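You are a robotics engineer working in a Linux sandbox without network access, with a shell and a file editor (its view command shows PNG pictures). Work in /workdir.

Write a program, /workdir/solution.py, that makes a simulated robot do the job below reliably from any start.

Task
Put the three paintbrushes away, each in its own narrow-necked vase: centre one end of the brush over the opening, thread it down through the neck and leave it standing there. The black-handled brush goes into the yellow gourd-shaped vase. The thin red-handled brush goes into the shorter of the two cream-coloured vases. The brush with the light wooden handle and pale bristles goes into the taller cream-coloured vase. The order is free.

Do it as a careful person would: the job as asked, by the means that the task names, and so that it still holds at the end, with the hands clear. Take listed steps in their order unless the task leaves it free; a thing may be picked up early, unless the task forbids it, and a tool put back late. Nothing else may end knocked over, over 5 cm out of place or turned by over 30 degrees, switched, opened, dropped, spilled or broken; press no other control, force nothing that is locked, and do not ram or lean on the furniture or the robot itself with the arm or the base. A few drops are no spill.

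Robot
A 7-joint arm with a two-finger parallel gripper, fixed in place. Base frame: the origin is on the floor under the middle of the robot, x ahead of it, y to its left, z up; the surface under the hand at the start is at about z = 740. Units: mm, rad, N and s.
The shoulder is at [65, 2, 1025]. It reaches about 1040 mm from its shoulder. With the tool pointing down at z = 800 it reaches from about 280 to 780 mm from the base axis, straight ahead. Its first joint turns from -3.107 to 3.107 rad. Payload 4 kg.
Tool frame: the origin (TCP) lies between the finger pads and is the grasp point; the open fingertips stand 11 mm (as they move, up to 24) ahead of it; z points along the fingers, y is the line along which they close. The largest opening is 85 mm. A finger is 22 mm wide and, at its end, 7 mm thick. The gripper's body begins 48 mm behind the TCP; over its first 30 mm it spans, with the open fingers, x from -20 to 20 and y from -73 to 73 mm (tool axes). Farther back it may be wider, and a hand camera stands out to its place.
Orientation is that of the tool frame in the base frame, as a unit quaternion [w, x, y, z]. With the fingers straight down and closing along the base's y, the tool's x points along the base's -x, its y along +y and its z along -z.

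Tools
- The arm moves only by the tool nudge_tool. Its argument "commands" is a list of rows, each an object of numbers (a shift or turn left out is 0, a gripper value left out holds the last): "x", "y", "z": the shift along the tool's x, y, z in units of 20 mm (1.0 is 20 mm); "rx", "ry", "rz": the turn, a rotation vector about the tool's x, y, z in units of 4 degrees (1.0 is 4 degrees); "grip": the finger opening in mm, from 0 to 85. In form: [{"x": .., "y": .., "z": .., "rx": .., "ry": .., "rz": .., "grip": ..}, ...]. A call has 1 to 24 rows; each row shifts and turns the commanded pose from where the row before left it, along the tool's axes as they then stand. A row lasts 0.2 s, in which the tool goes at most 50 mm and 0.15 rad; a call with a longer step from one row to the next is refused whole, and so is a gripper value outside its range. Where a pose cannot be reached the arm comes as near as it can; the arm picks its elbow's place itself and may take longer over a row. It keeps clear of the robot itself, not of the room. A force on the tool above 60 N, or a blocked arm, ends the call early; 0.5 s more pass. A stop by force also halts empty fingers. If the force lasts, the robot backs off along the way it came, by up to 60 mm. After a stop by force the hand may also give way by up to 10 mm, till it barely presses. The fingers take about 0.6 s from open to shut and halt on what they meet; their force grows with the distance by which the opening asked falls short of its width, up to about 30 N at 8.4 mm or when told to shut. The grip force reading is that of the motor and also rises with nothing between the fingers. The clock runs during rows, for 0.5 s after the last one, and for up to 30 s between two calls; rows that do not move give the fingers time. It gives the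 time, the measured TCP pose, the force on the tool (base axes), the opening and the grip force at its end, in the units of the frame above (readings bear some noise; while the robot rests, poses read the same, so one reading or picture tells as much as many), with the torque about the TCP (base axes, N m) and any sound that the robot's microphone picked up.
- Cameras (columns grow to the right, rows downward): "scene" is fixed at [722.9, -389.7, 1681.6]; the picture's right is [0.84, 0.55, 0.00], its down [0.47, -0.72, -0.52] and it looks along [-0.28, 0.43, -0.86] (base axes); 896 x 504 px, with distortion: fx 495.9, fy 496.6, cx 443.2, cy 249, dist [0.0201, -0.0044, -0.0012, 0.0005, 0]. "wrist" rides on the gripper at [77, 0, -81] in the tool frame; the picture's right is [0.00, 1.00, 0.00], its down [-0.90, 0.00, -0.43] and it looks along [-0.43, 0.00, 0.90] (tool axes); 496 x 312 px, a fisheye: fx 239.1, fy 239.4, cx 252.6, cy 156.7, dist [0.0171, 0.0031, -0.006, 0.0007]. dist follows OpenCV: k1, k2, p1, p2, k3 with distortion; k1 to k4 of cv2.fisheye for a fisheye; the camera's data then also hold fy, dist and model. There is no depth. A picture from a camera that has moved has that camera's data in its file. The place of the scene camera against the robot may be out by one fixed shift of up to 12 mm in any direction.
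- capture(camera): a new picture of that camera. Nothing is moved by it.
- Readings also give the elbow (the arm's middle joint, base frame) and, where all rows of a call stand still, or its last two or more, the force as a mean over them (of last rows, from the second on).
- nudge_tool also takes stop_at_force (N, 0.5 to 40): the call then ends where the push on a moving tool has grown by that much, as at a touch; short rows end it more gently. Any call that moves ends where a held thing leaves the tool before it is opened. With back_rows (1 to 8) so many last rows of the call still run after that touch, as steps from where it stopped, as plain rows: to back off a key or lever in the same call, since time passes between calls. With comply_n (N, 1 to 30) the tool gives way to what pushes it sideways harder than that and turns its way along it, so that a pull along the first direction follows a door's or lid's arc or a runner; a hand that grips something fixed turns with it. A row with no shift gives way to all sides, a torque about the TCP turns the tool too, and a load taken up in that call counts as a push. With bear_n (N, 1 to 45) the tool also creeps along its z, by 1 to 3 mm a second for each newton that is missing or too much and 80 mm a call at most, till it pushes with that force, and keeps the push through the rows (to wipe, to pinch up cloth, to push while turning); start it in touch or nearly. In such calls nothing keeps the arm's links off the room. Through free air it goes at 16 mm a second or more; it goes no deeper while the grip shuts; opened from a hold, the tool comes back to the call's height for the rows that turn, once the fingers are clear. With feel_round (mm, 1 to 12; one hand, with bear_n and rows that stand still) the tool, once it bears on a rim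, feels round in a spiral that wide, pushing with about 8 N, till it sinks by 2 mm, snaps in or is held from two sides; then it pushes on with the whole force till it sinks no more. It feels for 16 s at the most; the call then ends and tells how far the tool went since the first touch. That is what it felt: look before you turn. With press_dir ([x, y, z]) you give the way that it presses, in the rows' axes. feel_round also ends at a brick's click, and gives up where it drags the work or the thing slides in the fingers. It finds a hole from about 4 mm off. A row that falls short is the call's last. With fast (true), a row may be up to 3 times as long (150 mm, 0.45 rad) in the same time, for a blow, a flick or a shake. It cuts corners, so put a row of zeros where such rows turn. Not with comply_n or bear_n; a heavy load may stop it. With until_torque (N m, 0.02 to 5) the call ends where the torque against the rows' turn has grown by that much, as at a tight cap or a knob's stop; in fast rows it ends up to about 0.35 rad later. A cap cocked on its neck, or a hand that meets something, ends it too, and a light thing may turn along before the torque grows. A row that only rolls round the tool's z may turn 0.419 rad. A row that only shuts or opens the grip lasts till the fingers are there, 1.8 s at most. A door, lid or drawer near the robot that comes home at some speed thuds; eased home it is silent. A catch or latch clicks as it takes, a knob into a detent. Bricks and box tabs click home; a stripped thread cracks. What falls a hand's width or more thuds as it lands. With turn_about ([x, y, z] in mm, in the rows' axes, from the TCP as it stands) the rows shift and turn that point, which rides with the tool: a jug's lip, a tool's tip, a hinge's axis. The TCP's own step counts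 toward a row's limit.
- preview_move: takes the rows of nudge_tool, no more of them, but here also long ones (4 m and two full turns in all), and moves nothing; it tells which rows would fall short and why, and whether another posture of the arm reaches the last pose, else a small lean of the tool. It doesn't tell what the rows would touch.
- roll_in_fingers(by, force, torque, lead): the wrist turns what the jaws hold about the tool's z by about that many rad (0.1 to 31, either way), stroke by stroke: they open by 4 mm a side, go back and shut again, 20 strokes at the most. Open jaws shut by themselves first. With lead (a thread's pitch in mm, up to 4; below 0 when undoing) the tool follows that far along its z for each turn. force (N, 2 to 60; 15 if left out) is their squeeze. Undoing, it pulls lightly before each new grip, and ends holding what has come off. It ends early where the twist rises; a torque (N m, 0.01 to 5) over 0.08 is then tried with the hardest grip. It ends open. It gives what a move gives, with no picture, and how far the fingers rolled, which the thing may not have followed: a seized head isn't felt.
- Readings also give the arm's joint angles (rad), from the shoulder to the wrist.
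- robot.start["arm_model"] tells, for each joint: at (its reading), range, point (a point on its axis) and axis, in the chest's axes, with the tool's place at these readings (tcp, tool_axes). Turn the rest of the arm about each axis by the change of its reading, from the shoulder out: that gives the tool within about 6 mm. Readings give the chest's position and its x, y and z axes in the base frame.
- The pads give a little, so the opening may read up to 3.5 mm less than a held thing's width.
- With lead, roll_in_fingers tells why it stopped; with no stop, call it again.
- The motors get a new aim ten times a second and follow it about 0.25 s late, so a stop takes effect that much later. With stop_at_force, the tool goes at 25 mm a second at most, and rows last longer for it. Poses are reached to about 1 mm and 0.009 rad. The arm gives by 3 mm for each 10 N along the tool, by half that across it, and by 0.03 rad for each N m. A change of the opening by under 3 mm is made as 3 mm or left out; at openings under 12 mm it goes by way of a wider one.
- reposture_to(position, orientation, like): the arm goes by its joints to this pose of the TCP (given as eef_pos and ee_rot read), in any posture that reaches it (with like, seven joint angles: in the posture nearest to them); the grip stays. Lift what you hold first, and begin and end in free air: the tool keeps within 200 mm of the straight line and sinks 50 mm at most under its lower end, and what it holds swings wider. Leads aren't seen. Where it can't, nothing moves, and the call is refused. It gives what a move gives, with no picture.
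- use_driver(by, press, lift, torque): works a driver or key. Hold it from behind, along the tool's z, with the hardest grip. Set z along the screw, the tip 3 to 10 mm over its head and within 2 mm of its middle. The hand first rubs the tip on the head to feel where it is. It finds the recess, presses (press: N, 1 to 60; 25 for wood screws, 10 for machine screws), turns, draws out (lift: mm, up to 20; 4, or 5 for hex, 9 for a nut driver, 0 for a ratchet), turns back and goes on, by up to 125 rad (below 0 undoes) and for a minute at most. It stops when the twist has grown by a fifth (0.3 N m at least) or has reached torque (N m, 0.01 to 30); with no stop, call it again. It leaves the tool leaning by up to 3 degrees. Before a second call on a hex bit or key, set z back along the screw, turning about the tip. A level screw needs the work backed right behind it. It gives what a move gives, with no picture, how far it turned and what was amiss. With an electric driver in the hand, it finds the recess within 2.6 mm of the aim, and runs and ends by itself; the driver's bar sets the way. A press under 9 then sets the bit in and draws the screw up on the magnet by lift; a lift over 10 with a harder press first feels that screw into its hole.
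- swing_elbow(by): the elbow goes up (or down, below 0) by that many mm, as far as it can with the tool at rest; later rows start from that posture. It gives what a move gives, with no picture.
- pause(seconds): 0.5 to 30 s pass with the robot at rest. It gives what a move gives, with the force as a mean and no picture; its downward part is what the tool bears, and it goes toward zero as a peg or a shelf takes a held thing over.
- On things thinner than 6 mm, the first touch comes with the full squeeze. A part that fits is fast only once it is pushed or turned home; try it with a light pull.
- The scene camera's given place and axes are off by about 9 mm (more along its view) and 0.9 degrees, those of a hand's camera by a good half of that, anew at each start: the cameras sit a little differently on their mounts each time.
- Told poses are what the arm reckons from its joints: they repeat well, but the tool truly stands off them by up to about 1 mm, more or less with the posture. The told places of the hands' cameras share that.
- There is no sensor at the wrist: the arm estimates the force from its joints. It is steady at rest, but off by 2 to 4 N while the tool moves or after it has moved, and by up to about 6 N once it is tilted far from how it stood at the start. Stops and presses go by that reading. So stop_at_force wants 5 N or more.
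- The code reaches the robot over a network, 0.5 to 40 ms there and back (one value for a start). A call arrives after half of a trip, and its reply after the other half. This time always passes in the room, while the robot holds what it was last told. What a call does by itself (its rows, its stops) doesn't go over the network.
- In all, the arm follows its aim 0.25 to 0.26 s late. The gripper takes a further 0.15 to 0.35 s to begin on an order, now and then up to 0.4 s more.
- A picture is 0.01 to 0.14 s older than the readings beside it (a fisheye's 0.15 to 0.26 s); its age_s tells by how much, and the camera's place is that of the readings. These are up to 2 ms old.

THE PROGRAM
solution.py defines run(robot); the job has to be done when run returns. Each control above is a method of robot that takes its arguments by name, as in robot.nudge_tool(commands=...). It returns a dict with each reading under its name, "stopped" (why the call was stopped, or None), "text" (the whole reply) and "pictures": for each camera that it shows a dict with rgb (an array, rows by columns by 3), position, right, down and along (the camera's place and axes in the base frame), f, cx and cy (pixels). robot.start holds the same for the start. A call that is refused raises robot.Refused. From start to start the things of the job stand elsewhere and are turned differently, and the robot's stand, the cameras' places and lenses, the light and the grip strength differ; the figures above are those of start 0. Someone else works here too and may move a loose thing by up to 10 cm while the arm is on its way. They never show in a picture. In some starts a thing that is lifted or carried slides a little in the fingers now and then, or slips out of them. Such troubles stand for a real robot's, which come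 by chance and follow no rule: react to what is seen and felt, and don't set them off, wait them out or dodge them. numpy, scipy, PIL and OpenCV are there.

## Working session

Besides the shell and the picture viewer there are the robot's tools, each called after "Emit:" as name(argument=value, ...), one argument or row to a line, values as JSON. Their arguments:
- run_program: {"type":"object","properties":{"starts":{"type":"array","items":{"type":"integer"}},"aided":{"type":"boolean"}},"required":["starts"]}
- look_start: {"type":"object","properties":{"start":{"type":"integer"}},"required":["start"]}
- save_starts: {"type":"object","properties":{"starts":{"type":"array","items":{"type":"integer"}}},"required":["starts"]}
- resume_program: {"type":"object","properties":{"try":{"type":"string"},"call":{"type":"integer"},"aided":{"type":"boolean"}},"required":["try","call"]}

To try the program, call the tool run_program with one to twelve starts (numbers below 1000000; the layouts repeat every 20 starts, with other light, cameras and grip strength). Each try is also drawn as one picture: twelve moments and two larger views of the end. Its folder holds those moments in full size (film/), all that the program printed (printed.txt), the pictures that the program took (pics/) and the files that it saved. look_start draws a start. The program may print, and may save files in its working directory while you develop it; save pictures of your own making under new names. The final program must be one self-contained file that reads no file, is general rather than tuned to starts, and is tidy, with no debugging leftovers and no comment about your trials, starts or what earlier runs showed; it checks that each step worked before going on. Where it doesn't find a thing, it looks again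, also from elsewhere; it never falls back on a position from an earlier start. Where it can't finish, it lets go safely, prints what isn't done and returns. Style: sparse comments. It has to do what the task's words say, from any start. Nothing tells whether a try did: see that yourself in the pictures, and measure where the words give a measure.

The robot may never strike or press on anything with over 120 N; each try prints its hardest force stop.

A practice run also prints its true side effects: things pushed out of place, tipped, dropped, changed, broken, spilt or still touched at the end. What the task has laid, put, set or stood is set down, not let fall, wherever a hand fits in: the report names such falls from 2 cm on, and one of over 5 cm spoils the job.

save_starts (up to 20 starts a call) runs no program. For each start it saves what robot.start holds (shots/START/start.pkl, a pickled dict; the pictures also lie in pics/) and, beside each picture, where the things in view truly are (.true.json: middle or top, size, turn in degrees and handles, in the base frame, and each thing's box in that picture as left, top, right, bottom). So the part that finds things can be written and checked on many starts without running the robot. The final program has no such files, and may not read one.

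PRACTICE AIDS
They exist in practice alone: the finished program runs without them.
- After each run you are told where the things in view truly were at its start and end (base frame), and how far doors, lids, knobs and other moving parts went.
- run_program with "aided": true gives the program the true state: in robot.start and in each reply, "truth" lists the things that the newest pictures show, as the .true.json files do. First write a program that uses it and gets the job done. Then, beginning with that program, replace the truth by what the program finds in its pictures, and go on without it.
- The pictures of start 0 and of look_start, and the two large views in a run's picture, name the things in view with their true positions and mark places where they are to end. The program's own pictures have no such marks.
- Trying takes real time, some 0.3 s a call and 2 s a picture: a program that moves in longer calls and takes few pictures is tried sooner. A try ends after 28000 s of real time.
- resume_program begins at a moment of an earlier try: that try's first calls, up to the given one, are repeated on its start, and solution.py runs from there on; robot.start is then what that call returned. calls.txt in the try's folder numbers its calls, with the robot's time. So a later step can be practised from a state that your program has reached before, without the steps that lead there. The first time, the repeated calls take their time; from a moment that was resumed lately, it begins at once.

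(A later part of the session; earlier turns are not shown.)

Emit:
run_program(
  starts=[30,31,32,33,34,35,36,37,38,39],
  aided=true,
)

```text
start 30: the program ran to its end; ended at 441 s after 309 calls; force stops 0; side effects: none; picture: runs/008_start30/film.png
truly, at the start (base frame, mm): black engobe brush middle [343.0, 200.0, 746.0], turned 61.0 degrees; gourd vase middle [545.0, 87.0, 815.0], turned 148.0 degrees; slatted pine stand middle [1977.0, -815.0, 617.0], turned -90.0 degrees; art brush middle [390.0, -124.0, 744.0], turned 41.0 degrees; bone-dry bud vase middle [645.0, -168.0, 798.0], turned -77.0 degrees; slip brush middle [326.0, 548.0, 746.0], turned -77.0 degrees; oatmeal glazed vase middle [459.0, 235.0, 815.0], turned -102.0 degrees
truly, at the end (base frame, mm): black engobe brush middle [546.0, 83.0, 840.0], turned -59.0 degrees; gourd vase middle [545.0, 87.0, 815.0], turned 148.0 degrees; art brush middle [635.0, -175.0, 858.0], turned -150.0 degrees; bone-dry bud vase middle [645.0, -168.0, 798.0], turned -77.0 degrees; slip brush middle [452.0, 240.0, 846.0], turned 145.0 degrees; oatmeal glazed vase middle [459.0, 235.0, 815.0], turned -102.0 degrees
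100 black brush: the fingers did not shut on it
309 wooden brush: it does not show in the tall cream vase
441 Not done: the wooden brush is not in the tall cream vase.

start 31: the program ran to its end; ended at 294 s after 300 calls; force stops 0; side effects: none; picture: runs/008_start31/film.png
truly, at the start (base frame, mm): black engobe brush middle [529.0, 67.0, 746.0], turned 170.0 degrees; gourd vase middle [688.0, 5.0, 815.0], turned 155.0 degrees; slatted pine stand middle [2027.0, -815.0, 617.0], turned -90.0 degrees; art brush middle [350.0, -92.0, 744.0], turned 81.0 degrees; bone-dry bud vase middle [522.0, -70.0, 797.0], turned -153.0 degrees; slip brush middle [520.0, 296.0, 746.0], turned -177.0 degrees; oatmeal glazed vase middle [547.0, 219.0, 815.0], turned 91.0 degrees
truly, at the end (base frame, mm): black engobe brush middle [687.0, 0.0, 841.0], turned -103.0 degrees; gourd vase middle [688.0, 5.0, 815.0], turned 155.0 degrees; art brush middle [521.0, -81.0, 855.0], turned -93.0 degrees; bone-dry bud vase middle [522.0, -70.0, 797.0], turned -153.0 degrees; slip brush middle [555.0, 218.0, 846.0], turned -9.0 degrees; oatmeal glazed vase middle [547.0, 219.0, 815.0], turned 91.0 degrees
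75 wooden brush: the tall cream vase was not found
75 wooden brush: the tall cream vase was not found
75 wooden brush: the tall cream vase was not found

start 32: the program ran to its end; ended at 273 s after 184 calls; force stops 0; side effects: none; picture: runs/008_start32/film.png
truly, at the start (base frame, mm): black engobe brush middle [423.0, 270.0, 746.0], turned 105.0 degrees; gourd vase middle [534.0, 42.0, 815.0], turned 49.0 degrees; slatted pine stand middle [2027.0, -815.0, 617.0], turned -90.0 degrees; art brush middle [411.0, -167.0, 744.0], turned 158.0 degrees; bone-dry bud vase middle [618.0, -131.0, 797.0], turned 38.0 degrees; slip brush middle [353.0, 231.0, 746.0], turned 81.0 degrees; oatmeal glazed vase middle [604.0, 233.0, 815.0], turned 26.0 degrees
truly, at the end (base frame, mm): black engobe brush middle [533.0, 37.0, 840.0], turned -98.0 degrees; gourd vase middle [534.0, 42.0, 815.0], turned 49.0 degrees; slatted pine stand middle [2027.0, -815.0, 617.0], turned -90.0 degrees; art brush middle [615.0, -143.0, 858.0], turned -104.0 degrees; bone-dry bud vase middle [618.0, -131.0, 797.0], turned 38.0 degrees; slip brush middle [605.0, 224.0, 846.0], turned -86.0 degrees; oatmeal glazed vase middle [604.0, 233.0, 815.0], turned 26.0 degrees
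126 wooden brush: the fingers did not shut on it

start 33: the program ran to its end; ended at 469 s after 319 calls; force stops 0; side effects: none; picture: runs/008_start33/film.png
truly, at the start (base frame, mm): black engobe brush middle [402.0, 75.0, 746.0], turned 40.0 degrees; gourd vase middle [619.0, 101.0, 815.0], turned -68.0 degrees; slatted pine stand middle [2027.0, -815.0, 617.0], turned -90.0 degrees; art brush middle [487.0, -182.0, 744.0], turned -178.0 degrees; bone-dry bud vase middle [699.0, -54.0, 798.0], turned -123.0 degrees; slip brush middle [404.0, 276.0, 746.0], turned -21.0 degrees; oatmeal glazed vase middle [582.0, 231.0, 815.0], turned -148.0 degrees
truly, at the end (base frame, mm): black engobe brush middle [615.0, 102.0, 840.0], turned 90.0 degrees; gourd vase middle [619.0, 101.0, 815.0], turned -68.0 degrees; art brush middle [686.0, -56.0, 858.0], turned 177.0 degrees; bone-dry bud vase middle [699.0, -54.0, 798.0], turned -123.0 degrees; slip brush middle [575.0, 238.0, 846.0], turned 141.0 degrees; oatmeal glazed vase middle [582.0, 231.0, 815.0], turned -148.0 degrees
137 wooden brush: it does not show in the tall cream vase
162 wooden brush: the fingers met something above the table
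182 wooden brush: the hand cannot get at it
469 Not done: the wooden brush is not in the tall cream vase.

start 34: the program ran to its end; ended at 283 s after 200 calls; force stops 0; side effects: none; picture: runs/008_start34/film.png
truly, at the start (base frame, mm): black engobe brush middle [557.0, 281.0, 746.0], turned 90.0 degrees; gourd vase middle [664.0, 100.0, 815.0], turned 139.0 degrees; slatted pine stand middle [2027.0, -765.0, 617.0], turned -90.0 degrees; art brush middle [417.0, 6.0, 744.0], turned -154.0 degrees; bone-dry bud vase middle [451.0, -121.0, 797.0], turned 156.0 degrees; slip brush middle [482.0, 509.0, 746.0], turned -160.0 degrees; oatmeal glazed vase middle [638.0, 228.0, 815.0], turned -78.0 degrees
truly, at the end (base frame, mm): black engobe brush middle [664.0, 95.0, 840.0], turned -78.0 degrees; gourd vase middle [664.0, 100.0, 815.0], turned 139.0 degrees; slatted pine stand middle [2027.0, -765.0, 617.0], turned -90.0 degrees; art brush middle [453.0, -109.0, 858.0], turned 64.0 degrees; bone-dry bud vase middle [451.0, -121.0, 797.0], turned 156.0 degrees; slip brush middle [631.0, 234.0, 846.0], turned 139.0 degrees; oatmeal glazed vase middle [638.0, 228.0, 815.0], turned -78.0 degrees; wire scoring tool middle [623.0, 459.0, 746.0], turned -86.0 degrees
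234 wooden brush: the hand cannot get over the tall cream vase

start 35: the program ran to its end; ended at 482 s after 332 calls; force stops 0; side effects: none; picture: runs/008_start35/film.png
truly, at the start (base frame, mm): black engobe brush middle [402.0, 173.0, 746.0], turned -105.0 degrees; gourd vase middle [633.0, 133.0, 815.0], turned 79.0 degrees; slatted pine stand middle [2027.0, -815.0, 617.0], turned -90.0 degrees; art brush middle [469.0, -75.0, 744.0], turned 0.0 degrees; bone-dry bud vase middle [556.0, 13.0, 797.0], turned -126.0 degrees; slip brush middle [468.0, 457.0, 746.0], turned 110.0 degrees; oatmeal glazed vase middle [534.0, 210.0, 815.0], turned -89.0 degrees
truly, at the end (base frame, mm): black engobe brush middle [632.0, 137.0, 840.0], turned 111.0 degrees; gourd vase middle [633.0, 133.0, 815.0], turned 79.0 degrees; slatted pine stand middle [2027.0, -815.0, 617.0], turned -90.0 degrees; art brush middle [557.0, 25.0, 858.0], turned 81.0 degrees; bone-dry bud vase middle [556.0, 13.0, 797.0], turned -126.0 degrees; slip brush middle [542.0, 203.0, 846.0], turned -55.0 degrees; oatmeal glazed vase middle [534.0, 210.0, 815.0], turned -89.0 degrees
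155 black brush: it slid in the fingers
188 black brush: it slid in the fingers
260 wooden brush: it slipped out of the fingers
298 wooden brush: it slipped out of the fingers
331 wooden brush: it slipped out of the fingers
363 wooden brush: it slipped out of the fingers

start 36: the program ran to its end; ended at 1660 s after 1278 calls; force stops 0; side effects: vase tipped; vase was pushed out of place; picture: runs/008_start36/film.png
truly, at the start (base frame, mm): black engobe brush middle [440.0, 281.0, 746.0], turned -116.0 degrees; gourd vase middle [494.0, -68.0, 815.0], turned 65.0 degrees; slatted pine stand middle [2027.0, -865.0, 617.0], turned -90.0 degrees; art brush middle [357.0, -170.0, 744.0], turned 76.0 degrees; bone-dry bud vase middle [625.0, 45.0, 797.0], turned 152.0 degrees; slip brush middle [557.0, 311.0, 746.0], turned -78.0 degrees; oatmeal glazed vase middle [488.0, 129.0, 815.0], turned 10.0 degrees
truly, at the end (base frame, mm): black engobe brush middle [504.0, 384.0, 745.0], turned -58.0 degrees; gourd vase middle [341.0, -31.0, 776.0], turned -158.0 degrees; art brush middle [621.0, 57.0, 858.0], turned 94.0 degrees; bone-dry bud vase middle [624.0, 45.0, 797.0], turned 151.0 degrees; slip brush middle [481.0, 141.0, 846.0], turned 125.0 degrees; oatmeal glazed vase middle [488.0, 135.0, 815.0], turned 7.0 degrees
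108 black brush: it does not show in the gourd vase
258 black brush: the gourd vase was not found
324 black brush: the gourd vase was not found
352 black brush: it slipped out of the fingers
427 black brush: the fingers met something above the table
445 black brush: the fingers met something above the table
506 black brush: it slipped out of the fingers
638 black brush: the gourd vase was not found
760 wooden brush: it does not show in the tall cream vase
914 red brush: it could not be lined up
951 red brush: it does not show in the short cream vase
1128 black brush: it slipped out of the fingers
1243 black brush: the gourd vase was not found
1308 black brush: the gourd vase was not found
1371 black brush: it slipped out of the fingers
1489 black brush: the fingers did not shut on it
1512 black brush: the fingers did not shut on it
1572 black brush: the fingers did not shut on it
1593 black brush: the fingers did not shut on it
1660 Not done: the wooden brush is not in the tall cream vase.
1660 Not done: the black brush is not in the gourd vase.

start 37: the program ran to its end; ended at 412 s after 301 calls; force stops 0; side effects: none; picture: runs/008_start37/film.png
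truly, at the start (base frame, mm): black engobe brush middle [351.0, 131.0, 746.0], turned 97.0 degrees; gourd vase middle [598.0, 130.0, 815.0], turned -15.0 degrees; slatted pine stand middle [2027.0, -815.0, 617.0], turned -90.0 degrees; art brush middle [600.0, -2.0, 744.0], turned 171.0 degrees; bone-dry bud vase middle [640.0, -174.0, 797.0], turned 159.0 degrees; slip brush middle [454.0, 377.0, 746.0], turned -92.0 degrees; oatmeal glazed vase middle [597.0, 267.0, 815.0], turned 65.0 degrees
truly, at the end (base frame, mm): black engobe brush middle [596.0, 125.0, 840.0], turned -101.0 degrees; gourd vase middle [598.0, 130.0, 815.0], turned -15.0 degrees; slatted pine stand middle [2027.0, -815.0, 617.0], turned -90.0 degrees; art brush middle [643.0, -163.0, 858.0], turned 69.0 degrees; bone-dry bud vase middle [640.0, -174.0, 797.0], turned 159.0 degrees; slip brush middle [590.0, 273.0, 846.0], turned 141.0 degrees; oatmeal glazed vase middle [597.0, 267.0, 815.0], turned 65.0 degrees
truly, parts that move: right table drawer slides from 0 (shut) to 320 (open) mm: 0 at the start, 0 to 0 on the way, 0 at the end
136 wooden brush: the fingers did not shut on it
214 wooden brush: it does not show in the tall cream vase
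412 Not done: the wooden brush is not in the tall cream vase.

start 38: the program ran to its end; ended at 575 s after 383 calls; force stops 0; side effects: slip brush on the floor; picture: runs/008_start38/film.png
truly, at the start (base frame, mm): black engobe brush middle [344.0, 112.0, 746.0], turned 137.0 degrees; gourd vase middle [619.0, 3.0, 815.0], turned 132.0 degrees; slatted pine stand middle [1977.0, -865.0, 617.0], turned -90.0 degrees; art brush middle [444.0, -74.0, 744.0], turned -17.0 degrees; bone-dry bud vase middle [406.0, -218.0, 797.0], turned -78.0 degrees; slip brush middle [359.0, 463.0, 746.0], turned -122.0 degrees; oatmeal glazed vase middle [523.0, 141.0, 815.0], turned 115.0 degrees
truly, at the end (base frame, mm): black engobe brush middle [618.0, -2.0, 840.0], turned -106.0 degrees; gourd vase middle [619.0, 3.0, 815.0], turned 132.0 degrees; art brush middle [411.0, -208.0, 858.0], turned 64.0 degrees; bone-dry bud vase middle [406.0, -218.0, 797.0], turned -78.0 degrees; slip brush middle [161.0, 538.0, 6.0], turned 105.0 degrees; oatmeal glazed vase middle [523.0, 141.0, 815.0], turned 115.0 degrees
truly, parts that move: right table drawer slides from 0 (shut) to 320 (open) mm: 0 at the start, 0 to 0 on the way, 0 at the end
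69 red brush: the fingers did not shut on it
202 black brush: it slid in the fingers
264 wooden brush: it slipped out of the fingers
295 wooden brush: the fingers did not shut on it
315 wooden brush: the fingers did not shut on it
335 wooden brush: the fingers did not shut on it
355 wooden brush: the fingers did not shut on it
375 wooden brush: the fingers did not shut on it
395 wooden brush: the fingers did not shut on it
415 wooden brush: the fingers did not shut on it
435 wooden brush: the fingers did not shut on it
455 wooden brush: the fingers did not shut on it
476 wooden brush: the fingers did not shut on it
496 wooden brush: the fingers did not shut on it
517 wooden brush: the fingers did not shut on it
537 wooden brush: the fingers did not shut on it
557 wooden brush: the fingers did not shut on it
563 wooden brush: the hand cannot get at it
566 wooden brush: the hand cannot get at it
569 wooden brush: the hand cannot get at it
572 wooden brush: the hand cannot get at it
575 wooden brush: the hand cannot get at it
575 Not done: the wooden brush is not in the tall cream vase.

start 39: the program ran to its end; ended at 416 s after 275 calls; force stops 1, the hardest at 60 N; side effects: none; picture: runs/008_start39/film.png
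truly, at the start (base frame, mm): black engobe brush middle [470.0, 48.0, 746.0], turned -131.0 degrees; gourd vase middle [456.0, 225.0, 815.0], turned 0.0 degrees; slatted pine stand middle [2027.0, -815.0, 617.0], turned -90.0 degrees; art brush middle [357.0, 92.0, 744.0], turned 98.0 degrees; bone-dry bud vase middle [537.0, -156.0, 797.0], turned 21.0 degrees; slip brush middle [375.0, 495.0, 746.0], turned -111.0 degrees; oatmeal glazed vase middle [703.0, 251.0, 815.0], turned 67.0 degrees
truly, at the end (base frame, mm): black engobe brush middle [453.0, 229.0, 840.0], turned 138.0 degrees; gourd vase middle [456.0, 225.0, 815.0], turned 0.0 degrees; art brush middle [538.0, -144.0, 858.0], turned 74.0 degrees; bone-dry bud vase middle [537.0, -156.0, 797.0], turned 21.0 degrees; slip brush middle [702.0, 261.0, 847.0], turned 97.0 degrees; oatmeal glazed vase middle [703.0, 251.0, 815.0], turned 67.0 degrees
258 wooden brush: it does not show in the tall cream vase
280 wooden brush: the hand did not get down to it
416 Not done: the wooden brush is not in the tall cream vase.
```

```bash
cd /workdir/runs; grep -H -E " change " 008*/notes.txt | cut -c1-170; echo; head -75 008_start36/notes.txt | cut -c1-190
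```

```text
008_start30/notes.txt: 172.8 change gourd vase 0.61 (array([-0.2,  0.3]), np.float64(0.6502535094324122))
008_start30/notes.txt: 239.8 change short cream vase 0.37 (array([-0.2, -0.3]), np.float64(0.596996626714964))
008_start30/notes.txt: 309.0 change tall cream vase 0.17 (array([-0.6,  0.4]), np.float64(0.6371063896767307))
008_start31/notes.txt: 172.1 change tall cream vase 0.34 (array([0.2, 0.1]), np.float64(0.5726918869356132))
008_start31/notes.txt: 232.1 change gourd vase 0.57 (array([-0.1,  0.2]), np.float64(0.5946661865654745))
008_start31/notes.txt: 293.8 change short cream vase 0.34 (array([-0.3, -0.5]), np.float64(0.6109374782900341))
008_start32/notes.txt: 105.6 change gourd vase 0.48 (array([-0.2,  0.7]), np.float64(0.642743963500955))
008_start32/notes.txt: 205.6 change tall cream vase 0.23 (array([-0.3, -0.1]), np.float64(0.6456112208375467))
008_start32/notes.txt: 273.3 change short cream vase 0.37 (array([0. , 0.2]), np.float64(0.6576503684568117))
008_start33/notes.txt: 136.8 change tall cream vase 0.17 (array([0.1, 0.4]), np.float64(0.6006771168835153))
008_start33/notes.txt: 327.4 change gourd vase 0.51 (array([0. , 0.3]), np.float64(0.6767325108421897))
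008_start33/notes.txt: 406.9 change short cream vase 0.34 (array([-0.7,  0.3]), np.float64(0.582371434428424))
008_start34/notes.txt: 135.6 change short cream vase 0.47 (array([-0.1,  0. ]), np.float64(0.6276518930271694))
008_start34/notes.txt: 201.8 change gourd vase 0.57 (array([-0.1,  0.3]), np.float64(0.6404320782386255))
008_start34/notes.txt: 283.0 change tall cream vase 0.65 (array([ 0.2, -0.2]), np.float64(0.5676623156445768))
008_start35/notes.txt: 108.1 change short cream vase 0.49 (array([ 0. , -0.3]), np.float64(0.6396305592705688))
008_start35/notes.txt: 238.5 change gourd vase 0.53 (array([0.3, 0.6]), np.float64(0.6141602015260014))
008_start35/notes.txt: 482.2 change tall cream vase 0.27 (array([ 0.1, -0.4]), np.float64(0.6644646824970764))
008_start36/notes.txt: 108.0 change gourd vase 0.00 (array([ 3. , -5.1]), np.float64(0.2319683241823382))
008_start36/notes.txt: 760.2 change tall cream vase 0.17 (array([0.2, 0. ]), np.float64(0.6509359905064693))
008_start36/notes.txt: 950.6 change short cream vase 0.02 (array([-1.2,  0.1]), np.float64(0.717108212106943))
008_start36/notes.txt:1091.7 change short cream vase 0.45 (array([0.1, 0.6]), np.float64(0.6288761849580435))
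008_start37/notes.txt: 113.8 change short cream vase 0.31 (array([-0.1,  0.5]), np.float64(0.6342773793969902))
008_start37/notes.txt: 213.5 change tall cream vase 0.15 (array([-0.8,  0.5]), np.float64(0.6078915457940638))
008_start37/notes.txt: 352.5 change gourd vase 0.42 (array([0. , 0.2]), np.float64(0.6200401754026483))
008_start38/notes.txt: 149.5 change short cream vase 0.37 (array([0.3, 0.1]), np.float64(0.6378484966889536))
008_start38/notes.txt: 238.8 change gourd vase 0.38 (array([-0.4,  0.1]), np.float64(0.686302979901768))
008_start39/notes.txt: 113.6 change short cream vase 0.43 (array([0.1, 0.2]), np.float64(0.6404590826818074))
008_start39/notes.txt: 184.5 change gourd vase 0.62 (array([ 0.3, -0.5]), np.float64(0.6110790205824492))
008_start39/notes.txt: 257.9 change tall cream vase 0.11 (array([-0.2,  0.1]), np.float64(0.5571561370723901))

  31.7 vase gourd vase [493.8 -67.6] [-0.2  0.4]
  31.7 vase short cream vase [625.1  45.9] [0.1 0.9]
  31.7 vase tall cream vase [488.1 129.5] [0.1 0.5]
  31.7 find red brush (641, 1081) 0.30 [-0.4  0.2  1.1] next 0.16
  31.7 find wooden brush (641, 1081) 0.61 [-0.4 -0.2  0.6] next 0.18
  31.7 find black brush (641, 1081) 0.41 [ 2.   0.2 -0.1] next 0.21
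  31.7 mount [-6.2  4.3 -4.3  0.3 -0.2 -0. ]
  31.7 ===== black brush
  40.7 find black brush (461, 461) 0.32 [ 4.   0.4 -0.7] next 0.17
  43.7 hover black brush (152, 1, 17) [ 0.6  0.2  0.2  2.  -0.3  0.7 -2.2]
  46.9 moved black brush [440.0, 281.0, 746.0] [410.0, 236.0, 745.0] -115.0 12
  48.6 moved black brush [410.0, 236.0, 745.0] [404.0, 224.0, 746.0] -115.0 2
  51.5 stop stopped in row 12: the force on the tool changed by as much as was asked; the commanded pose now lies on the r [412.3, 224.7, 765.3] [1.6, 0.9, 2.7]
  53.4 moved black brush [404.0, 224.0, 746.0] [410.0, 221.0, 745.0] -117.0 13
  57.6 picked black brush 10.8
  62.7 vase gourd vase [493.7 -68. ] [-0.3 -0. ]
  75.6 tip 19.7 clear 1.0 angle 27.4 was 17.1 skew 0.012 true 18.1 
  75.6 follow 0.45 0.45 -0.2
  85.7 tip 20.4 clear 1.0 angle 27.8 was 27.4 skew 0.012 true 18.4 
  85.7 follow 0.45 0.41 -0.8
  89.3 lower True [-0.4 -0.  -0.4]
  90.3 mouth gourd vase 1.64
  90.3 follow 0.57 0.51 -1.8
  93.5 lower True [ 0.5 -0.4  2.1]
  96.8 moved gourd vase [494.0, -68.0, 815.0] [484.0, -27.0, 814.0] 60.0 31
  96.8 lower True [ 0.   0.6 -3.3]
  97.7 moved gourd vase [484.0, -27.0, 814.0] [435.0, 15.0, 776.0] 23.0 92
  97.7 moved tall cream vase [488.0, 129.0, 815.0] [488.0, 134.0, 815.0] 7.0 0
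  99.0 moved black brush [429.0, -122.0, 747.0] [421.0, -126.0, 746.0] -66.0 2
  99.0 moved gourd vase [435.0, 15.0, 776.0] [414.0, 6.0, 776.0] 23.0 92
  99.0 vase gourd vase [493.7 -68. ] [ 79.7 -74. ]
 108.0 change gourd vase 0.00 (array([ 3. , -5.1]), np.float64(0.2319683241823382))
 108.0 PRINT black brush: it does not show in the gourd vase
 127.5 sought gourd vase
 127.5 find black brush (461, 461) 0.21 [-1.7  4.5 -3.9] next 0.19
 127.5 CHEAT black brush
 145.2 sought gourd vase
 153.7 vase tall cream vase [488.5 135.1] [0.5 1.1]
 153.7 sought tall cream vase
 153.7 find black brush (461, 461) 0.19 [ 269.6  251.9 -143.7] next 0.19
 153.7 CHEAT black brush
 173.2 sought gourd vase
 173.2 find black brush (461, 461) 0.21 [-2.4  1.1  0.6] next 0.19
 173.2 CHEAT black brush
 177.4 hover black brush (152, 1, 22) [-0.5  0.6  0.1  1.4 -0.3  1.5 -0.5]
 185.0 stop stopped in row 12: the force on the tool changed by as much as was asked; the commanded pose now lies on the r [446.2, -180.7, 765.3] [2.2, -0.4, 2.9]
 190.9 picked black brush 12.0
 209.3 sought gourd vase
 225.7 sought gourd vase
 242.4 sought gourd vase
 258.2 sought gourd vase
 258.2 PRINT black brush: the gourd vase was not found
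 274.7 sought gourd vase
 290.8 sought gourd vase
 307.9 sought gourd vase
 323.7 sought gourd vase
 323.7 PRINT black brush: the gourd vase was not found
 340.1 sought gourd vase
 351.6 moved gourd vase [414.0, 6.0, 776.0] [429.0, 12.0, 776.0] 23.0 92
 351.6 stop the held thing left the tool; the commanded pose is now the measured one [439.1, 7.4, 1108.9] [1.2, 0.9, -0.3]
 351.6 PRINT black brush: it slipped out of the fingers
 352.9 moved black brush [448.0, 81.0, 780.0] [457.0, 75.0, 746.0] -33.0 178
 352.9 moved gourd vase [429.0, 12.0, 776.0] [456.0, 24.0, 776.0] 23.0 92
 375.1 sought gourd vase
 375.1 find black brush (461, 461) 0.23 [101.6 -28.  149.6] next 0.18
 375.1 CHEAT black brush
 392.6 sought gourd vase
 392.6 find black brush (461, 461) 0.19 [110.2 -17.5 160.3] next 0.18
 392.6 CHEAT black brush
 414.7 sought gourd vase
 414.7 find black brush (461, 461) 0.19 [102.4 -26.2 146.4] next 0.18
 414.7 CHEAT black brush
 420.4 hover black brush (167.2, 1, -12) [ 0.   0.4 -0.2  1.8  0.3  0.9 -0.9]
 423.9 moved gourd vase [456.0, 24.0, 776.0] [452.0, 22.0, 776.0] 23.0 92
 425.6 moved gourd vase [452.0, 22.0, 776.0] [449.0, 21.0, 775.0] 23.0 92
```

```bash
cd /workdir/runs; sed -n '/===== wooden/,$p' 008_start38/notes.txt | head -24 | cut -c1-200; echo ------39; awk '$1>250 && $1<330' 008_start39/notes.txt | cut -c1-220; echo -----35; sed -n '/===== wooden/,$p' 008_start35/notes.txt | grep -v find | head -30 | cut -c1-190
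```

```text
 238.8 ===== wooden brush
 244.2 find wooden brush (461, 461) 0.46 [-0.2 -1.1 -0.1] next 0.16
 249.8 hover wooden brush (158, 1, 22) [ 0.2  0.6 -1.3  1.9  1.   0.9  2.3]
 258.0 stop stopped in row 13: the force on the tool changed by as much as was asked; the commanded pose now lies on the r [325.7, 412.1, 764.6] [-1.7, -0.4, 0.5]
 264.0 stop stopped in row 7: the held thing left the tool; the commanded pose is now the measured one [327.1, 411.5, 948.8] [-0.8, -1.2, -1.1]
 264.0 PRINT wooden brush: it slipped out of the fingers
 265.4 moved wooden brush [189.0, 483.0, 458.0] [161.0, 538.0, 6.0] 105.0 178
 273.2 find wooden brush (461, 461) 0.16 [  47.2 -194.1 -106.7] next 0.16
 273.2 CHEAT wooden brush
 276.7 find wooden brush (461, 461) 0.16 [-304.9  152.2  -24.4] next 0.16
 276.7 CHEAT wooden brush
 281.0 find wooden brush (461, 461) 0.16 [-305.8  152.4  -24.4] next 0.16
 281.0 CHEAT wooden brush
 284.1 hover wooden brush (120.0, 1, -12) [ 1.3  0.6 -0.1  1.4 -0.1  1.   0.5]
 295.1 PRINT wooden brush: the fingers did not shut on it
 301.5 find wooden brush (461, 461) 0.16 [ 155.  -118.1 -101.3] next 0.16
 301.5 CHEAT wooden brush
 303.6 hover wooden brush (120.0, 1, -12) [ 1.4  0.6  0.1  1.4 -0.2  1.   0.6]
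 314.8 PRINT wooden brush: the fingers did not shut on it
 321.2 find wooden brush (461, 461) 0.16 [ 149.9 -165.7  -98.4] next 0.16
 321.2 CHEAT wooden brush
 323.1 hover wooden brush (100.0, 1, -12) [ 1.4  0.5  0.1  1.5 -0.2  1.   0.6]
 334.7 PRINT wooden brush: the fingers did not shut on it
 341.3 find wooden brush (461, 461) 0.16 [ 150.8 -260.3   75.5] next 0.16
------39
 250.6 vase tall cream vase [702.4 252.6] [-0.6  1.6]
 257.9 change tall cream vase 0.11 (array([-0.2,  0.1]), np.float64(0.5571561370723901))
 257.9 PRINT wooden brush: it does not show in the tall cream vase
 262.1 find wooden brush (461, 461) 0.20 [ 124.1 -121.8   93.6] next 0.20
 266.5 find wooden brush (461, 461) 0.29 [-248.3  -77.3  -69. ] next 0.25
 276.9 hover wooden brush (120.0, -1, 25) [ 0.   0.9  0.2  0.8 -0.5  1.1 -2.4]
 280.1 stop stopped in row 7: the force on the tool passed its limit at 60 N (the readings are from after the stop); the c [825.8, 29.8, 858.7] [-4.4, -0.2, 4.4]
 280.1 PRINT wooden brush: the hand did not get down to it
 288.6 find wooden brush (461, 461) 0.18 [-324.6 -232.6   76.9] next 0.16
 292.8 find wooden brush (461, 461) 0.21 [-510.3 -209.2   -8.3] next 0.16
 296.6 find wooden brush (461, 461) 0.22 [-501.9 -193.4  -21.4] next 0.16
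-----35
 238.5 ===== wooden brush
 246.6 hover wooden brush (120.0, -1, 12) [ 0.8  0.8  0.1  1.  -0.2  1.3 -1.9]
 259.9 stop stopped in row 1: the held thing left the tool; the commanded pose is now the measured one [462.4, 475.3, 789.8] [0.4, 0.3, 0.2]
 259.9 PRINT wooden brush: it slipped out of the fingers
 284.6 hover wooden brush (158, 1, 17) [ 1.   1.1 -0.2  0.3  0.4  1.9  0.9]
 298.0 stop stopped in row 4: the held thing left the tool; the commanded pose is now the measured one [449.0, 505.7, 864.3] [-0.2, -2.0, -0.5]
 298.0 PRINT wooden brush: it slipped out of the fingers
 316.4 hover wooden brush (158, 1, 17) [1.1 1.1 0.2 0.4 0.1 1.8 1. ]
 330.8 stop stopped in row 7: the held thing left the tool; the commanded pose is now the measured one [450.5, 502.8, 942.7] [-0.3, -0.8, -0.8]
 330.8 PRINT wooden brush: it slipped out of the fingers
 348.7 hover wooden brush (158, 1, 22) [1.1 1.  0.1 0.5 0.2 1.8 1.1]
 357.1 stop stopped in row 13: the force on the tool changed by as much as was asked; the commanded pose now lies on the r [419.5, 511.0, 764.9] [-0.6, -2.0, -0.5]
 362.8 stop stopped in row 7: the held thing left the tool; the commanded pose is now the measured one [420.3, 510.8, 933.0] [-0.4, -0.3, -0.7]
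 362.8 PRINT wooden brush: it slipped out of the fingers
 364.1 moved wooden brush [484.0, 516.0, 747.0] [497.0, 519.0, 746.0] 100.0 178
 380.4 hover wooden brush (120.0, 1, -12) [ 0.8  0.9  0.   0.7 -0.2  1.4  1. ]
 389.6 stop stopped in row 12: the force on the tool changed by as much as was asked; the commanded pose now lies on the r [494.4, 539.0, 764.1] [1.3, -0.4, 1.0]
 395.6 picked wooden brush 11.2
 406.5 lower True [-0.   0.   0.1]
 409.4 laid {'wooden brush': array([560. , 380. ,   2.1])}
 416.5 hover wooden brush (158, 1, 22) [0.9 1.  0.1 0.6 0.3 1.7 1.2]
 430.3 picked wooden brush 18.0
 434.9 vase tall cream vase [535.2 210.6] [1.2 0.6]
 454.0 tip 57.5 clear 1.0 angle 23.2 was 22.0 skew 0.003 true 21.0 
 454.0 follow 0.95 0.92 1.2
 457.7 lower True [ 0.1 -0.5  0. ]
 458.7 mouth tall cream vase 1.53
 458.7 follow 0.96 0.90 1.8
 462.1 lower True [-0.2 -0.2 -0.9]
 465.4 lower True [ 0.1 -0.1  0.7]
```

```bash
cd /workdir/dev && cat build.sh && cat p_head.py p_plan.py p_arm.py p_view.py
```

```text
#!/bin/bash
cd /workdir/dev
cat p_head.py p_plan.py p_arm.py p_view.py p_vase.py p_brush.py p_hold.py p_job.py > all.py
if [ "$1" = final ]; then cp all.py ../solution.py; else cat all.py dbg.py > ../solution.py; fi
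python -m py_compile ../solution.py && wc -l all.py
"""Put three paintbrushes, handle first, into their vases."""
from collections import namedtuple

import cv2
import numpy as np
from scipy.interpolate import PchipInterpolator
from scipy.optimize import least_squares
from scipy.spatial.transform import Rotation as Rot

TABLE = 739.0
UP = np.array([0.0, 0.0, 1.0])
CORNER, SIZE = np.array([200.0, -360.0]), np.array([640.0, 1080.0])

# Vase outlines as (height, radius) pairs.
VASES = {
    "gourd vase": dict(yellow=True, lip=15.5, throat=(136, 11.2), outline=[
        (0, 21.5), (15, 34.3), (35, 37.7), (55, 32.6), (68, 27.8), (82, 34.6), (98, 35.6), (118, 26), (135, 16.3), (152, 17.4)]),
    "short cream vase": dict(yellow=False, lip=16, throat=(93, 10.6), outline=[
        (0, 24), (20, 32), (38, 37.5), (60, 31), (80, 20), (98, 16.8), (117, 19.6)]),
    "tall cream vase": dict(yellow=False, lip=21.7, throat=(130, 17), outline=[
        (0, 28), (25, 35.6), (50, 43), (80, 39.7), (110, 26.6), (130, 23), (152, 25)]),
}
CAMERA = np.array([77.0, 0.0, -81.0])
# Places to look from, as (x, y, yaw of the hand).
STATIONS = [(470, -90, 1.6), (470, 180, 1.6), (470, 450, 1.6), (560, 420, 0), (560, 170, 0), (560, -80, 0),
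            (600, -140, -1.4), (580, 160, -1.2)]
OTHER_STATIONS = [(660, -180, -0.8), (660, 60, -0.6), (660, 300, -0.4), (520, 560, 0.8), (380, 330, 0.8),
                  (380, 60, 0.4), (380, -180, 0)]
LEAST = 0.22
YAWS = np.arange(8) * np.pi / 4
SWEEP = (70, 40, 10, -20)
MOUNT_SPREAD = np.array([4, 4, 5, 0.008, 0.008, 0.008])
# Brush parts from the handle's tip on, as (end, half width, tone against the table's, spread of that tone).
BRUSHES = {
    "red brush": dict(vase="short cream vase", grip=132, width=9.2, taper=(1.3, 4.5), hue=(0, 1, -0.5), mark=1, parts=[
        (50, 2.5, (0, 0.33, 0.07), (0.2, 0.07, 0.04)), (165, 4.2, (0.04, 0.43, 0.1), (0.2, 0.07, 0.04)),
        (196, 3, (-0.06, -0.06, -0.07), (0.3, 0.04, 0.08)), (225, 2.5, (0.17, 0.02, 0.1), (0.25, 0.05, 0.07))]),
    "wooden brush": dict(vase="tall cream vase", grip=158, width=18, taper=(2.3, 6), mark=2, parts=[
        (70, 3.7, (0.23, 0.02, 0.12), (0.2, 0.03, 0.035)), (143, 5.5, (0.28, 0.01, 0.135), (0.2, 0.04, 0.04)),
        (172, 8.5, (0.22, -0.12, -0.14), (0.2, 0.02, 0.03)), (200, 9, (0.5, -0.125, -0.015), (0.15, 0.04, 0.05))]),
    "black brush": dict(vase="gourd vase", grip=152, width=12, taper=(2, 5.3), mark=3, parts=[
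        (60, 3, (-0.19, -0.015, -0.02), (0.25, 0.02, 0.04)), (100, 4.5, (-0.08, 0.01, 0.035), (0.25, 0.025, 0.04)),
        (134, 5, (0, 0.035, 0.085), (0.25, 0.02, 0.04)), (163, 6, (0.1, -0.11, -0.135), (0.2, 0.02, 0.035)),
        (190, 6, (-0.2, 0, -0.04), (0.2, 0.02, 0.025))]),
}


# Distance from the handle's tip, camera toward the bristles (1) or the tip (-1), and the tool's lean.
Grasp = namedtuple("Grasp", "along side lean")


class Setback(Exception):
    """A step did not work out."""


def heading(angle):
    return np.array([np.cos(angle), np.sin(angle), 0.0])


def tool_axes(yaw, lean):
    """Fingers down, camera side toward yaw; a positive lean lowers the camera side."""
    x = heading(yaw) * np.cos(lean) - UP * np.sin(lean)
    z = -UP * np.cos(lean) - heading(yaw) * np.sin(lean)
    return np.column_stack([x, np.cross(z, x), z])


def turn_between(a, b):
    return Rot.from_matrix(a.T @ b).as_rotvec()


def hand_spheres():
    paired = [(6, 23, 15, 9), (-6, 23, 15, 9), (0, 25, 2, 14), (0, 33, -22, 20), (0, 41, -45, 22),
              (0, 49, -70, 22), (0, 20, -80, 30), (62, 24, -160, 27), (-38, 8, -109, 24)]
    single = [(85, 0, -107, 22), (60, 0, -122, 12)] + [(0, 0, z, 41) for z in range(-125, -260, -30)]
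    return np.array(paired + [(x, -y, z, r) for x, y, z, r in paired] + single, float)


class Planner:
    """Kinematics, and clearance of the arm from what stands on the table."""

    def __init__(self, start):
        model = start["arm_model"]
        chest, axes = np.array(start["chest position"]), np.array(start["chest axes"])
        self.home, self.limits = np.array(model["at"]), np.array(model["range"])
        self.points = np.array(model["point"]) @ axes + chest
        self.axes = np.array(model["axis"]) @ axes
        self.axes /= np.linalg.norm(self.axes, axis=1, keepdims=True)
        self.tcp = np.array(model["tcp"]) @ axes + chest
        self.tool = Rot.from_matrix((np.array(model["tool_axes"]) @ axes).T).as_matrix()
        self.cross = np.array([np.cross(np.eye(3), a) for a in self.axes])
        self.hand = hand_spheres()
        self.load = np.zeros((0, 4))
        self.obstacles, self.far_side = {}, 765.0
        self.rng = np.random.default_rng(0)

    def forward(self, q):
        q = np.atleast_2d(q) - self.home
        R, t = np.tile(np.eye(3), (len(q), 1, 1)), np.zeros((len(q), 3))
        points, axes = np.empty((2, len(q), 7, 3))
        for j, K in enumerate(self.cross):
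            points[:, j], axes[:, j] = R @ self.points[j] + t, R @ self.axes[j]
            a = q[:, j, None, None]
            R = R @ (np.eye(3) + np.sin(a) * K + (1 - np.cos(a)) * (K @ K))
            t = points[:, j] - R @ self.points[j]
        return R @ self.tcp + t, R @ self.tool, points, axes

    def inverse(self, p, R, q, steps=30, margin=0.1):
        q = np.array(np.atleast_2d(q), float)
        for _ in range(steps):
            at, axes_at, points, axes = self.forward(q)
            D = R @ axes_at.transpose(0, 2, 1)
            error = np.hstack([(p - at) / 400, Rot.from_matrix(D).as_rotvec()])
            J = np.concatenate([np.cross(axes, at[:, None] - points) / 400, axes], 2)
            dq = (J @ np.linalg.solve(J.transpose(0, 2, 1) @ J + 1e-3 * np.eye(6), error[..., None]))[..., 0]
            dq /= np.maximum(1, 2 * np.abs(dq).max(1, keepdims=True))
            q = np.clip(q + dq, self.limits[:, 0] + margin, self.limits[:, 1] - margin)
        return q, np.linalg.norm(error, axis=1) < 2e-3

    def gap(self, centres, radii, ignore=None):
        """Least distance of sets of spheres from the vases and from the clutter at the far side."""
        height = centres[..., 2] - TABLE
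        far = np.stack([self.far_side - centres[..., 0], height - 150])
        gap = np.where(far.max(0) > 0, np.linalg.norm(np.maximum(far, 0), axis=0), far.max(0))
        for name, (xy, outline) in self.obstacles.items():
            if name != ignore:
                out = np.linalg.norm(centres[..., :2] - xy, axis=-1)[..., None] - outline[:, 1]
                gap = np.minimum(gap, np.hypot(np.maximum(out, 0), height[..., None] - outline[:, 0]).min(-1))
        return (gap - radii).min(-1)

    def hand_gap(self, p, R, ignore=None):
        spheres = np.vstack([self.hand, self.load])
        return self.gap(p[..., None, :] + spheres[:, :3] @ np.swapaxes(R, -1, -2), spheres[:, 3], ignore)

    def arm_gap(self, q):
        points = self.forward(q)[2]
        t = np.linspace(0, 1, 7)[:, None]
        centres = np.concatenate([points[:, a, None] * (1 - t) + points[:, b, None] * t for a, b in ((1, 3), (3, 5))], 1)
        return np.minimum(self.gap(centres, 55), centres[..., 2].min(1) - TABLE - 90)

    def postures(self, paths, now):
        """Postures that carry the tool along whole paths of poses: (cost, path index, first posture)."""
        seeds = []
        for path in paths:
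            p = path[0][0]
            turn = np.arctan2(p[1], p[0] - self.points[0, 0])
            seeds.append(now)
            for swing, roll, bend in np.ndindex(3, 3, 2):
                seeds.append([turn + 0.4 * (swing - 1), 0.6, 0.7 * (swing - 1), 1.5, 2.0 * (roll - 1), 2 * bend - 1, 0])
        q = np.array(seeds, float)
        index = np.repeat(np.arange(len(paths)), len(q) // len(paths))
        first, cost = None, np.zeros(len(q))
        for k in range(len(paths[0])):
            p = np.array([path[k][0] for path in paths])[index]
            R = np.array([path[k][1] for path in paths])[index]
            if k == 0:
                q = self.inverse(p, R, q, 12, -10)[0]
                q = (q + np.pi) % (2 * np.pi) - np.pi
            before = q
            q, ok = self.inverse(p, R, q, 12, 0.15 if k == 0 else 0.0)
            slack = np.minimum(q - self.limits[:, 0], self.limits[:, 1] - q).min(1)
            ok &= (slack > 0.1) & (q[:, 3] > 0.3)
            if k == 0:
                first = q
            else:
                ok &= np.abs(q - before).max(1) < 0.7
                cost += np.abs(q - before).max(1)
            ok[ok] = self.arm_gap(q[ok]) > 15 if ok.any() else []
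            weak = 4 * np.maximum(0.4 - slack, 0) + 2 * np.maximum(0.6 - q[:, 3], 0) + 2 * np.maximum(0.4 - np.abs(q[:, 5]), 0)
            cost += (weak + 0.5 * np.abs(q[:, 2]) + 0.5 * np.maximum(np.abs(q[:, 0]) - 1.5, 0)) * 3 / len(paths[0])
            q, first, cost, index = q[ok], first[ok], cost[ok], index[ok]
            if not len(q):
                return []
        travel = np.abs(first - now)
        cost += 0.5 * travel.max(1) + 0.1 * travel.sum(1)
        return [(cost[i], index[i], first[i]) for i in np.argsort(cost)]

    def route(self, start, goal):
        """Joint-space waypoints that keep the hand and its load clear, or None."""
        ends = self.forward([start, goal])
        need = min(20, self.hand_gap(ends[0], ends[1]).min() - 2)
        floor = min(TABLE + 170, self.lowest(ends[0], ends[1]).min() - 10)

        def clear(a, b):
            q = np.linspace(a, b, int(np.abs(b - a).max() / 0.04) + 2)
            p, R = self.forward(q)[:2]
            return (self.lowest(p, R).min() > floor and np.hypot(*(p[:, :2] - self.points[0, :2]).T).min() > 130
                    and self.hand_gap(p, R).min() > need and self.arm_gap(q).min() > 5)

        if clear(start, goal):
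            return [goal]
        for spread in (0.2, 0.4, 0.8):
            share = self.rng.uniform(0.2, 0.8, (80, 1))
            vias = start + share * (goal - start) + self.rng.normal(0, spread, (80, 7))
            vias = np.clip(vias, self.limits[:, 0] + 0.15, self.limits[:, 1] - 0.15)
            for via in sorted(vias, key=lambda v: np.linalg.norm(v - start) + np.linalg.norm(goal - v)):
                if clear(start, via) and clear(via, goal):
                    return [via, goal]
        return None

    def lowest(self, p, R):
        spheres = np.vstack([self.hand, self.load])
        return p[..., 2] + (R[..., 2, :] @ spheres[:, :3].T - spheres[:, 3]).min(-1)

    def legs(self, a, b):
        """Cut a joint move into pieces in which the tool goes nearly straight."""
        p = self.forward(np.linspace(a, b, 15))[0]
        bow = np.linalg.norm(p - np.linspace(p[0], p[-1], 15), axis=1).max()
        if bow < 130 and p[:, 2].min() > min(p[0, 2], p[-1, 2]) - 30:
            return [b]
        return self.legs(a, (a + b) / 2) + self.legs((a + b) / 2, b)


class Arm:
    """Moves of the real arm, each checked against the readings."""

    def __init__(self, robot):
        self.robot = robot
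        self.plan = Planner(robot.start)
        self.holding = False
        self.note(robot.start)

    def note(self, reply):
        w, x, y, z = reply["ee_rot"]
        self.p, self.R = np.array(reply["eef_pos"], float), Rot.from_quat([x, y, z, w]).as_matrix()
        self.q, self.width = np.array(reply["joint angles"], float), reply["gripper_width"]
        if self.holding and self.width < 3:
            self.holding = False
            raise Setback("it slipped out of the fingers")
        return not reply["stopped"]

    def rest(self, seconds=0.5):
        self.note(self.robot.pause(seconds=seconds))

    def grip(self, width):
        self.note(self.robot.nudge_tool(commands=[dict(grip=float(width))]))

    def line(self, p, R=None, step=25.0, **options):
        """Go straight to a pose, by at most step mm a row."""
        turn = np.zeros(3) if R is None else turn_between(self.R, R)
        count = int(max(np.linalg.norm(p - self.p) / step, np.linalg.norm(turn) / 0.1)) + 1
        rows = []
        for i in range(count):
            shift = (p - self.p) @ self.R @ Rot.from_rotvec(turn * i / count).as_matrix() / count / 20
            rows.append(dict(zip(("x", "y", "z", "rx", "ry", "rz"), map(float, [*shift, *np.degrees(turn) / count / 4]))))
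        for i in range(0, count, 24):
            if not self.note(self.robot.nudge_tool(commands=rows[i:i + 24], **options)):
                return False
        return np.linalg.norm(p - self.p) < 6

    def lower(self, p, step, force):
        """Go down to p or till the tool meets something twice at one height; true if it got there."""
        met = None
        for _ in range(4):
            if self.line(p, step=step, stop_at_force=force):
                return True
            if met is not None and met - self.p[2] < 2:
                break
            met = self.p[2]
            self.line(self.p + 3 * UP)
        return False

    def travel(self, q):
        route = self.plan.route(self.q, q)
        if route is None:
            return False
        for waypoint in route:
            for leg in self.plan.legs(self.q, waypoint):
                p, R = self.plan.forward(leg)[:2]
                x, y, z, w = Rot.from_matrix(R[0]).as_quat().tolist()
                try:
                    reply = self.robot.reposture_to(position=p[0].tolist(), orientation=[w, x, y, z], like=leg.tolist())
                except self.robot.Refused:
                    return False
                if not self.note(reply):
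                    return False
        return True

    def enter(self, paths):
        """Travel to the start of the handiest of these paths; gives its index, or None."""
        if paths:
            for _, index, q in self.plan.postures(paths, self.q)[:8]:
                if self.travel(q):
                    return index
        return None


def sample(image, uv):
    uv = uv.astype(np.float32)
    flat = uv.reshape(-1, uv.shape[-2], 2)
    return cv2.remap(image, flat, None, cv2.INTER_LINEAR).reshape(uv.shape[:-1] + image.shape[2:])


class View:
    """One picture of the wrist camera; mount corrects the camera's given place (mm) and axes (rad)."""

    def __init__(self, picture, p, R, width, mount, held=()):
        self.p, self.R, self.width, self.mount = p, R, width, mount
        self.given = np.array(picture["position"], float)
        self.given_axes = Rot.from_matrix(np.column_stack([picture[k] for k in ("right", "down", "along")])).as_matrix()
        self.focal, self.centre = np.array([picture["f"], picture["fy"]]), np.array([picture["cx"], picture["cy"]])
        self.lens = np.array(picture["dist"])
        self.lab = cv2.cvtColor(picture["rgb"].astype(np.float32) / 255, cv2.COLOR_RGB2Lab)
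        self.lab[..., 1:] = cv2.GaussianBlur(self.lab[..., 1:], (0, 0), 0.8)
        self.free = self.unhidden(picture["rgb"].shape[:2], held)

    @property
    def eye(self):
        return self.given + self.given_axes @ self.mount[:3]

    def project(self, points):
        X = (points - self.eye) @ (self.given_axes @ Rot.from_rotvec(self.mount[3:]).as_matrix())
        radius = np.hypot(X[..., 0], X[..., 1]) + 1e-9
        angle = np.minimum(np.arctan2(radius, X[..., 2]), 1.4)
        bent = angle * np.polyval([*self.lens[3::-1], 1], angle ** 2)
        return X[..., :2] * (bent / radius)[..., None] * self.focal + self.centre

    def unhidden(self, shape, held):
        """Mask of the pixels that the fingers, what they hold and the lens hood leave free."""
        free = np.zeros(shape, np.uint8)
        cv2.circle(free, tuple(int(c) for c in self.centre), int(1.08 * self.focal[0]), 1, -1)
        free[:2], free[-2:], free[:, :2], free[:, -2:] = 0, 0, 0, 0
        half, back = self.width / 2, 13 * (self.width / 85) ** 2.5
        pad = [(x, half + y, z - back) for x in (-12, 12) for y, z in ((0, 25), (9, 25), (16, 12), (0, -16), (16, -16))]
        links = [(x, y, z) for x in (-20, 20) for y, z in ((half + 2, -14 - back), (half + 30, -14 - back), (76, -60), (12, -60))]
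        for side in (1, -1):
            for corners in (pad, links):
                uv = self.project(self.p + (np.array(corners) * [1, side, 1]) @ self.R.T)
                cv2.fillConvexPoly(free, cv2.convexHull(np.round(uv).astype(np.int32)), 0)
        for *centre, radius in held:
            centre = self.p + self.R @ centre
            size = self.focal[0] * (radius + 1) / np.linalg.norm(centre - self.eye)
            cv2.circle(free, tuple(int(round(c)) for c in self.project(centre)), int(size + 1), 0, -1)
        return free.astype(np.float32)

    def plan_view(self, corner, size, height, cell):
        """The picture laid out on a level plane (rows along x), and where that is valid."""
        x, y = np.meshgrid(*(corner[i] + cell * np.arange(int(size[i] / cell) + 1) for i in (0, 1)), indexing="ij")
        uv = self.project(np.stack([x, y, np.full_like(x, TABLE + height, float)], -1))
        return sample(self.lab, uv), sample(self.free, uv) > 0.99
```

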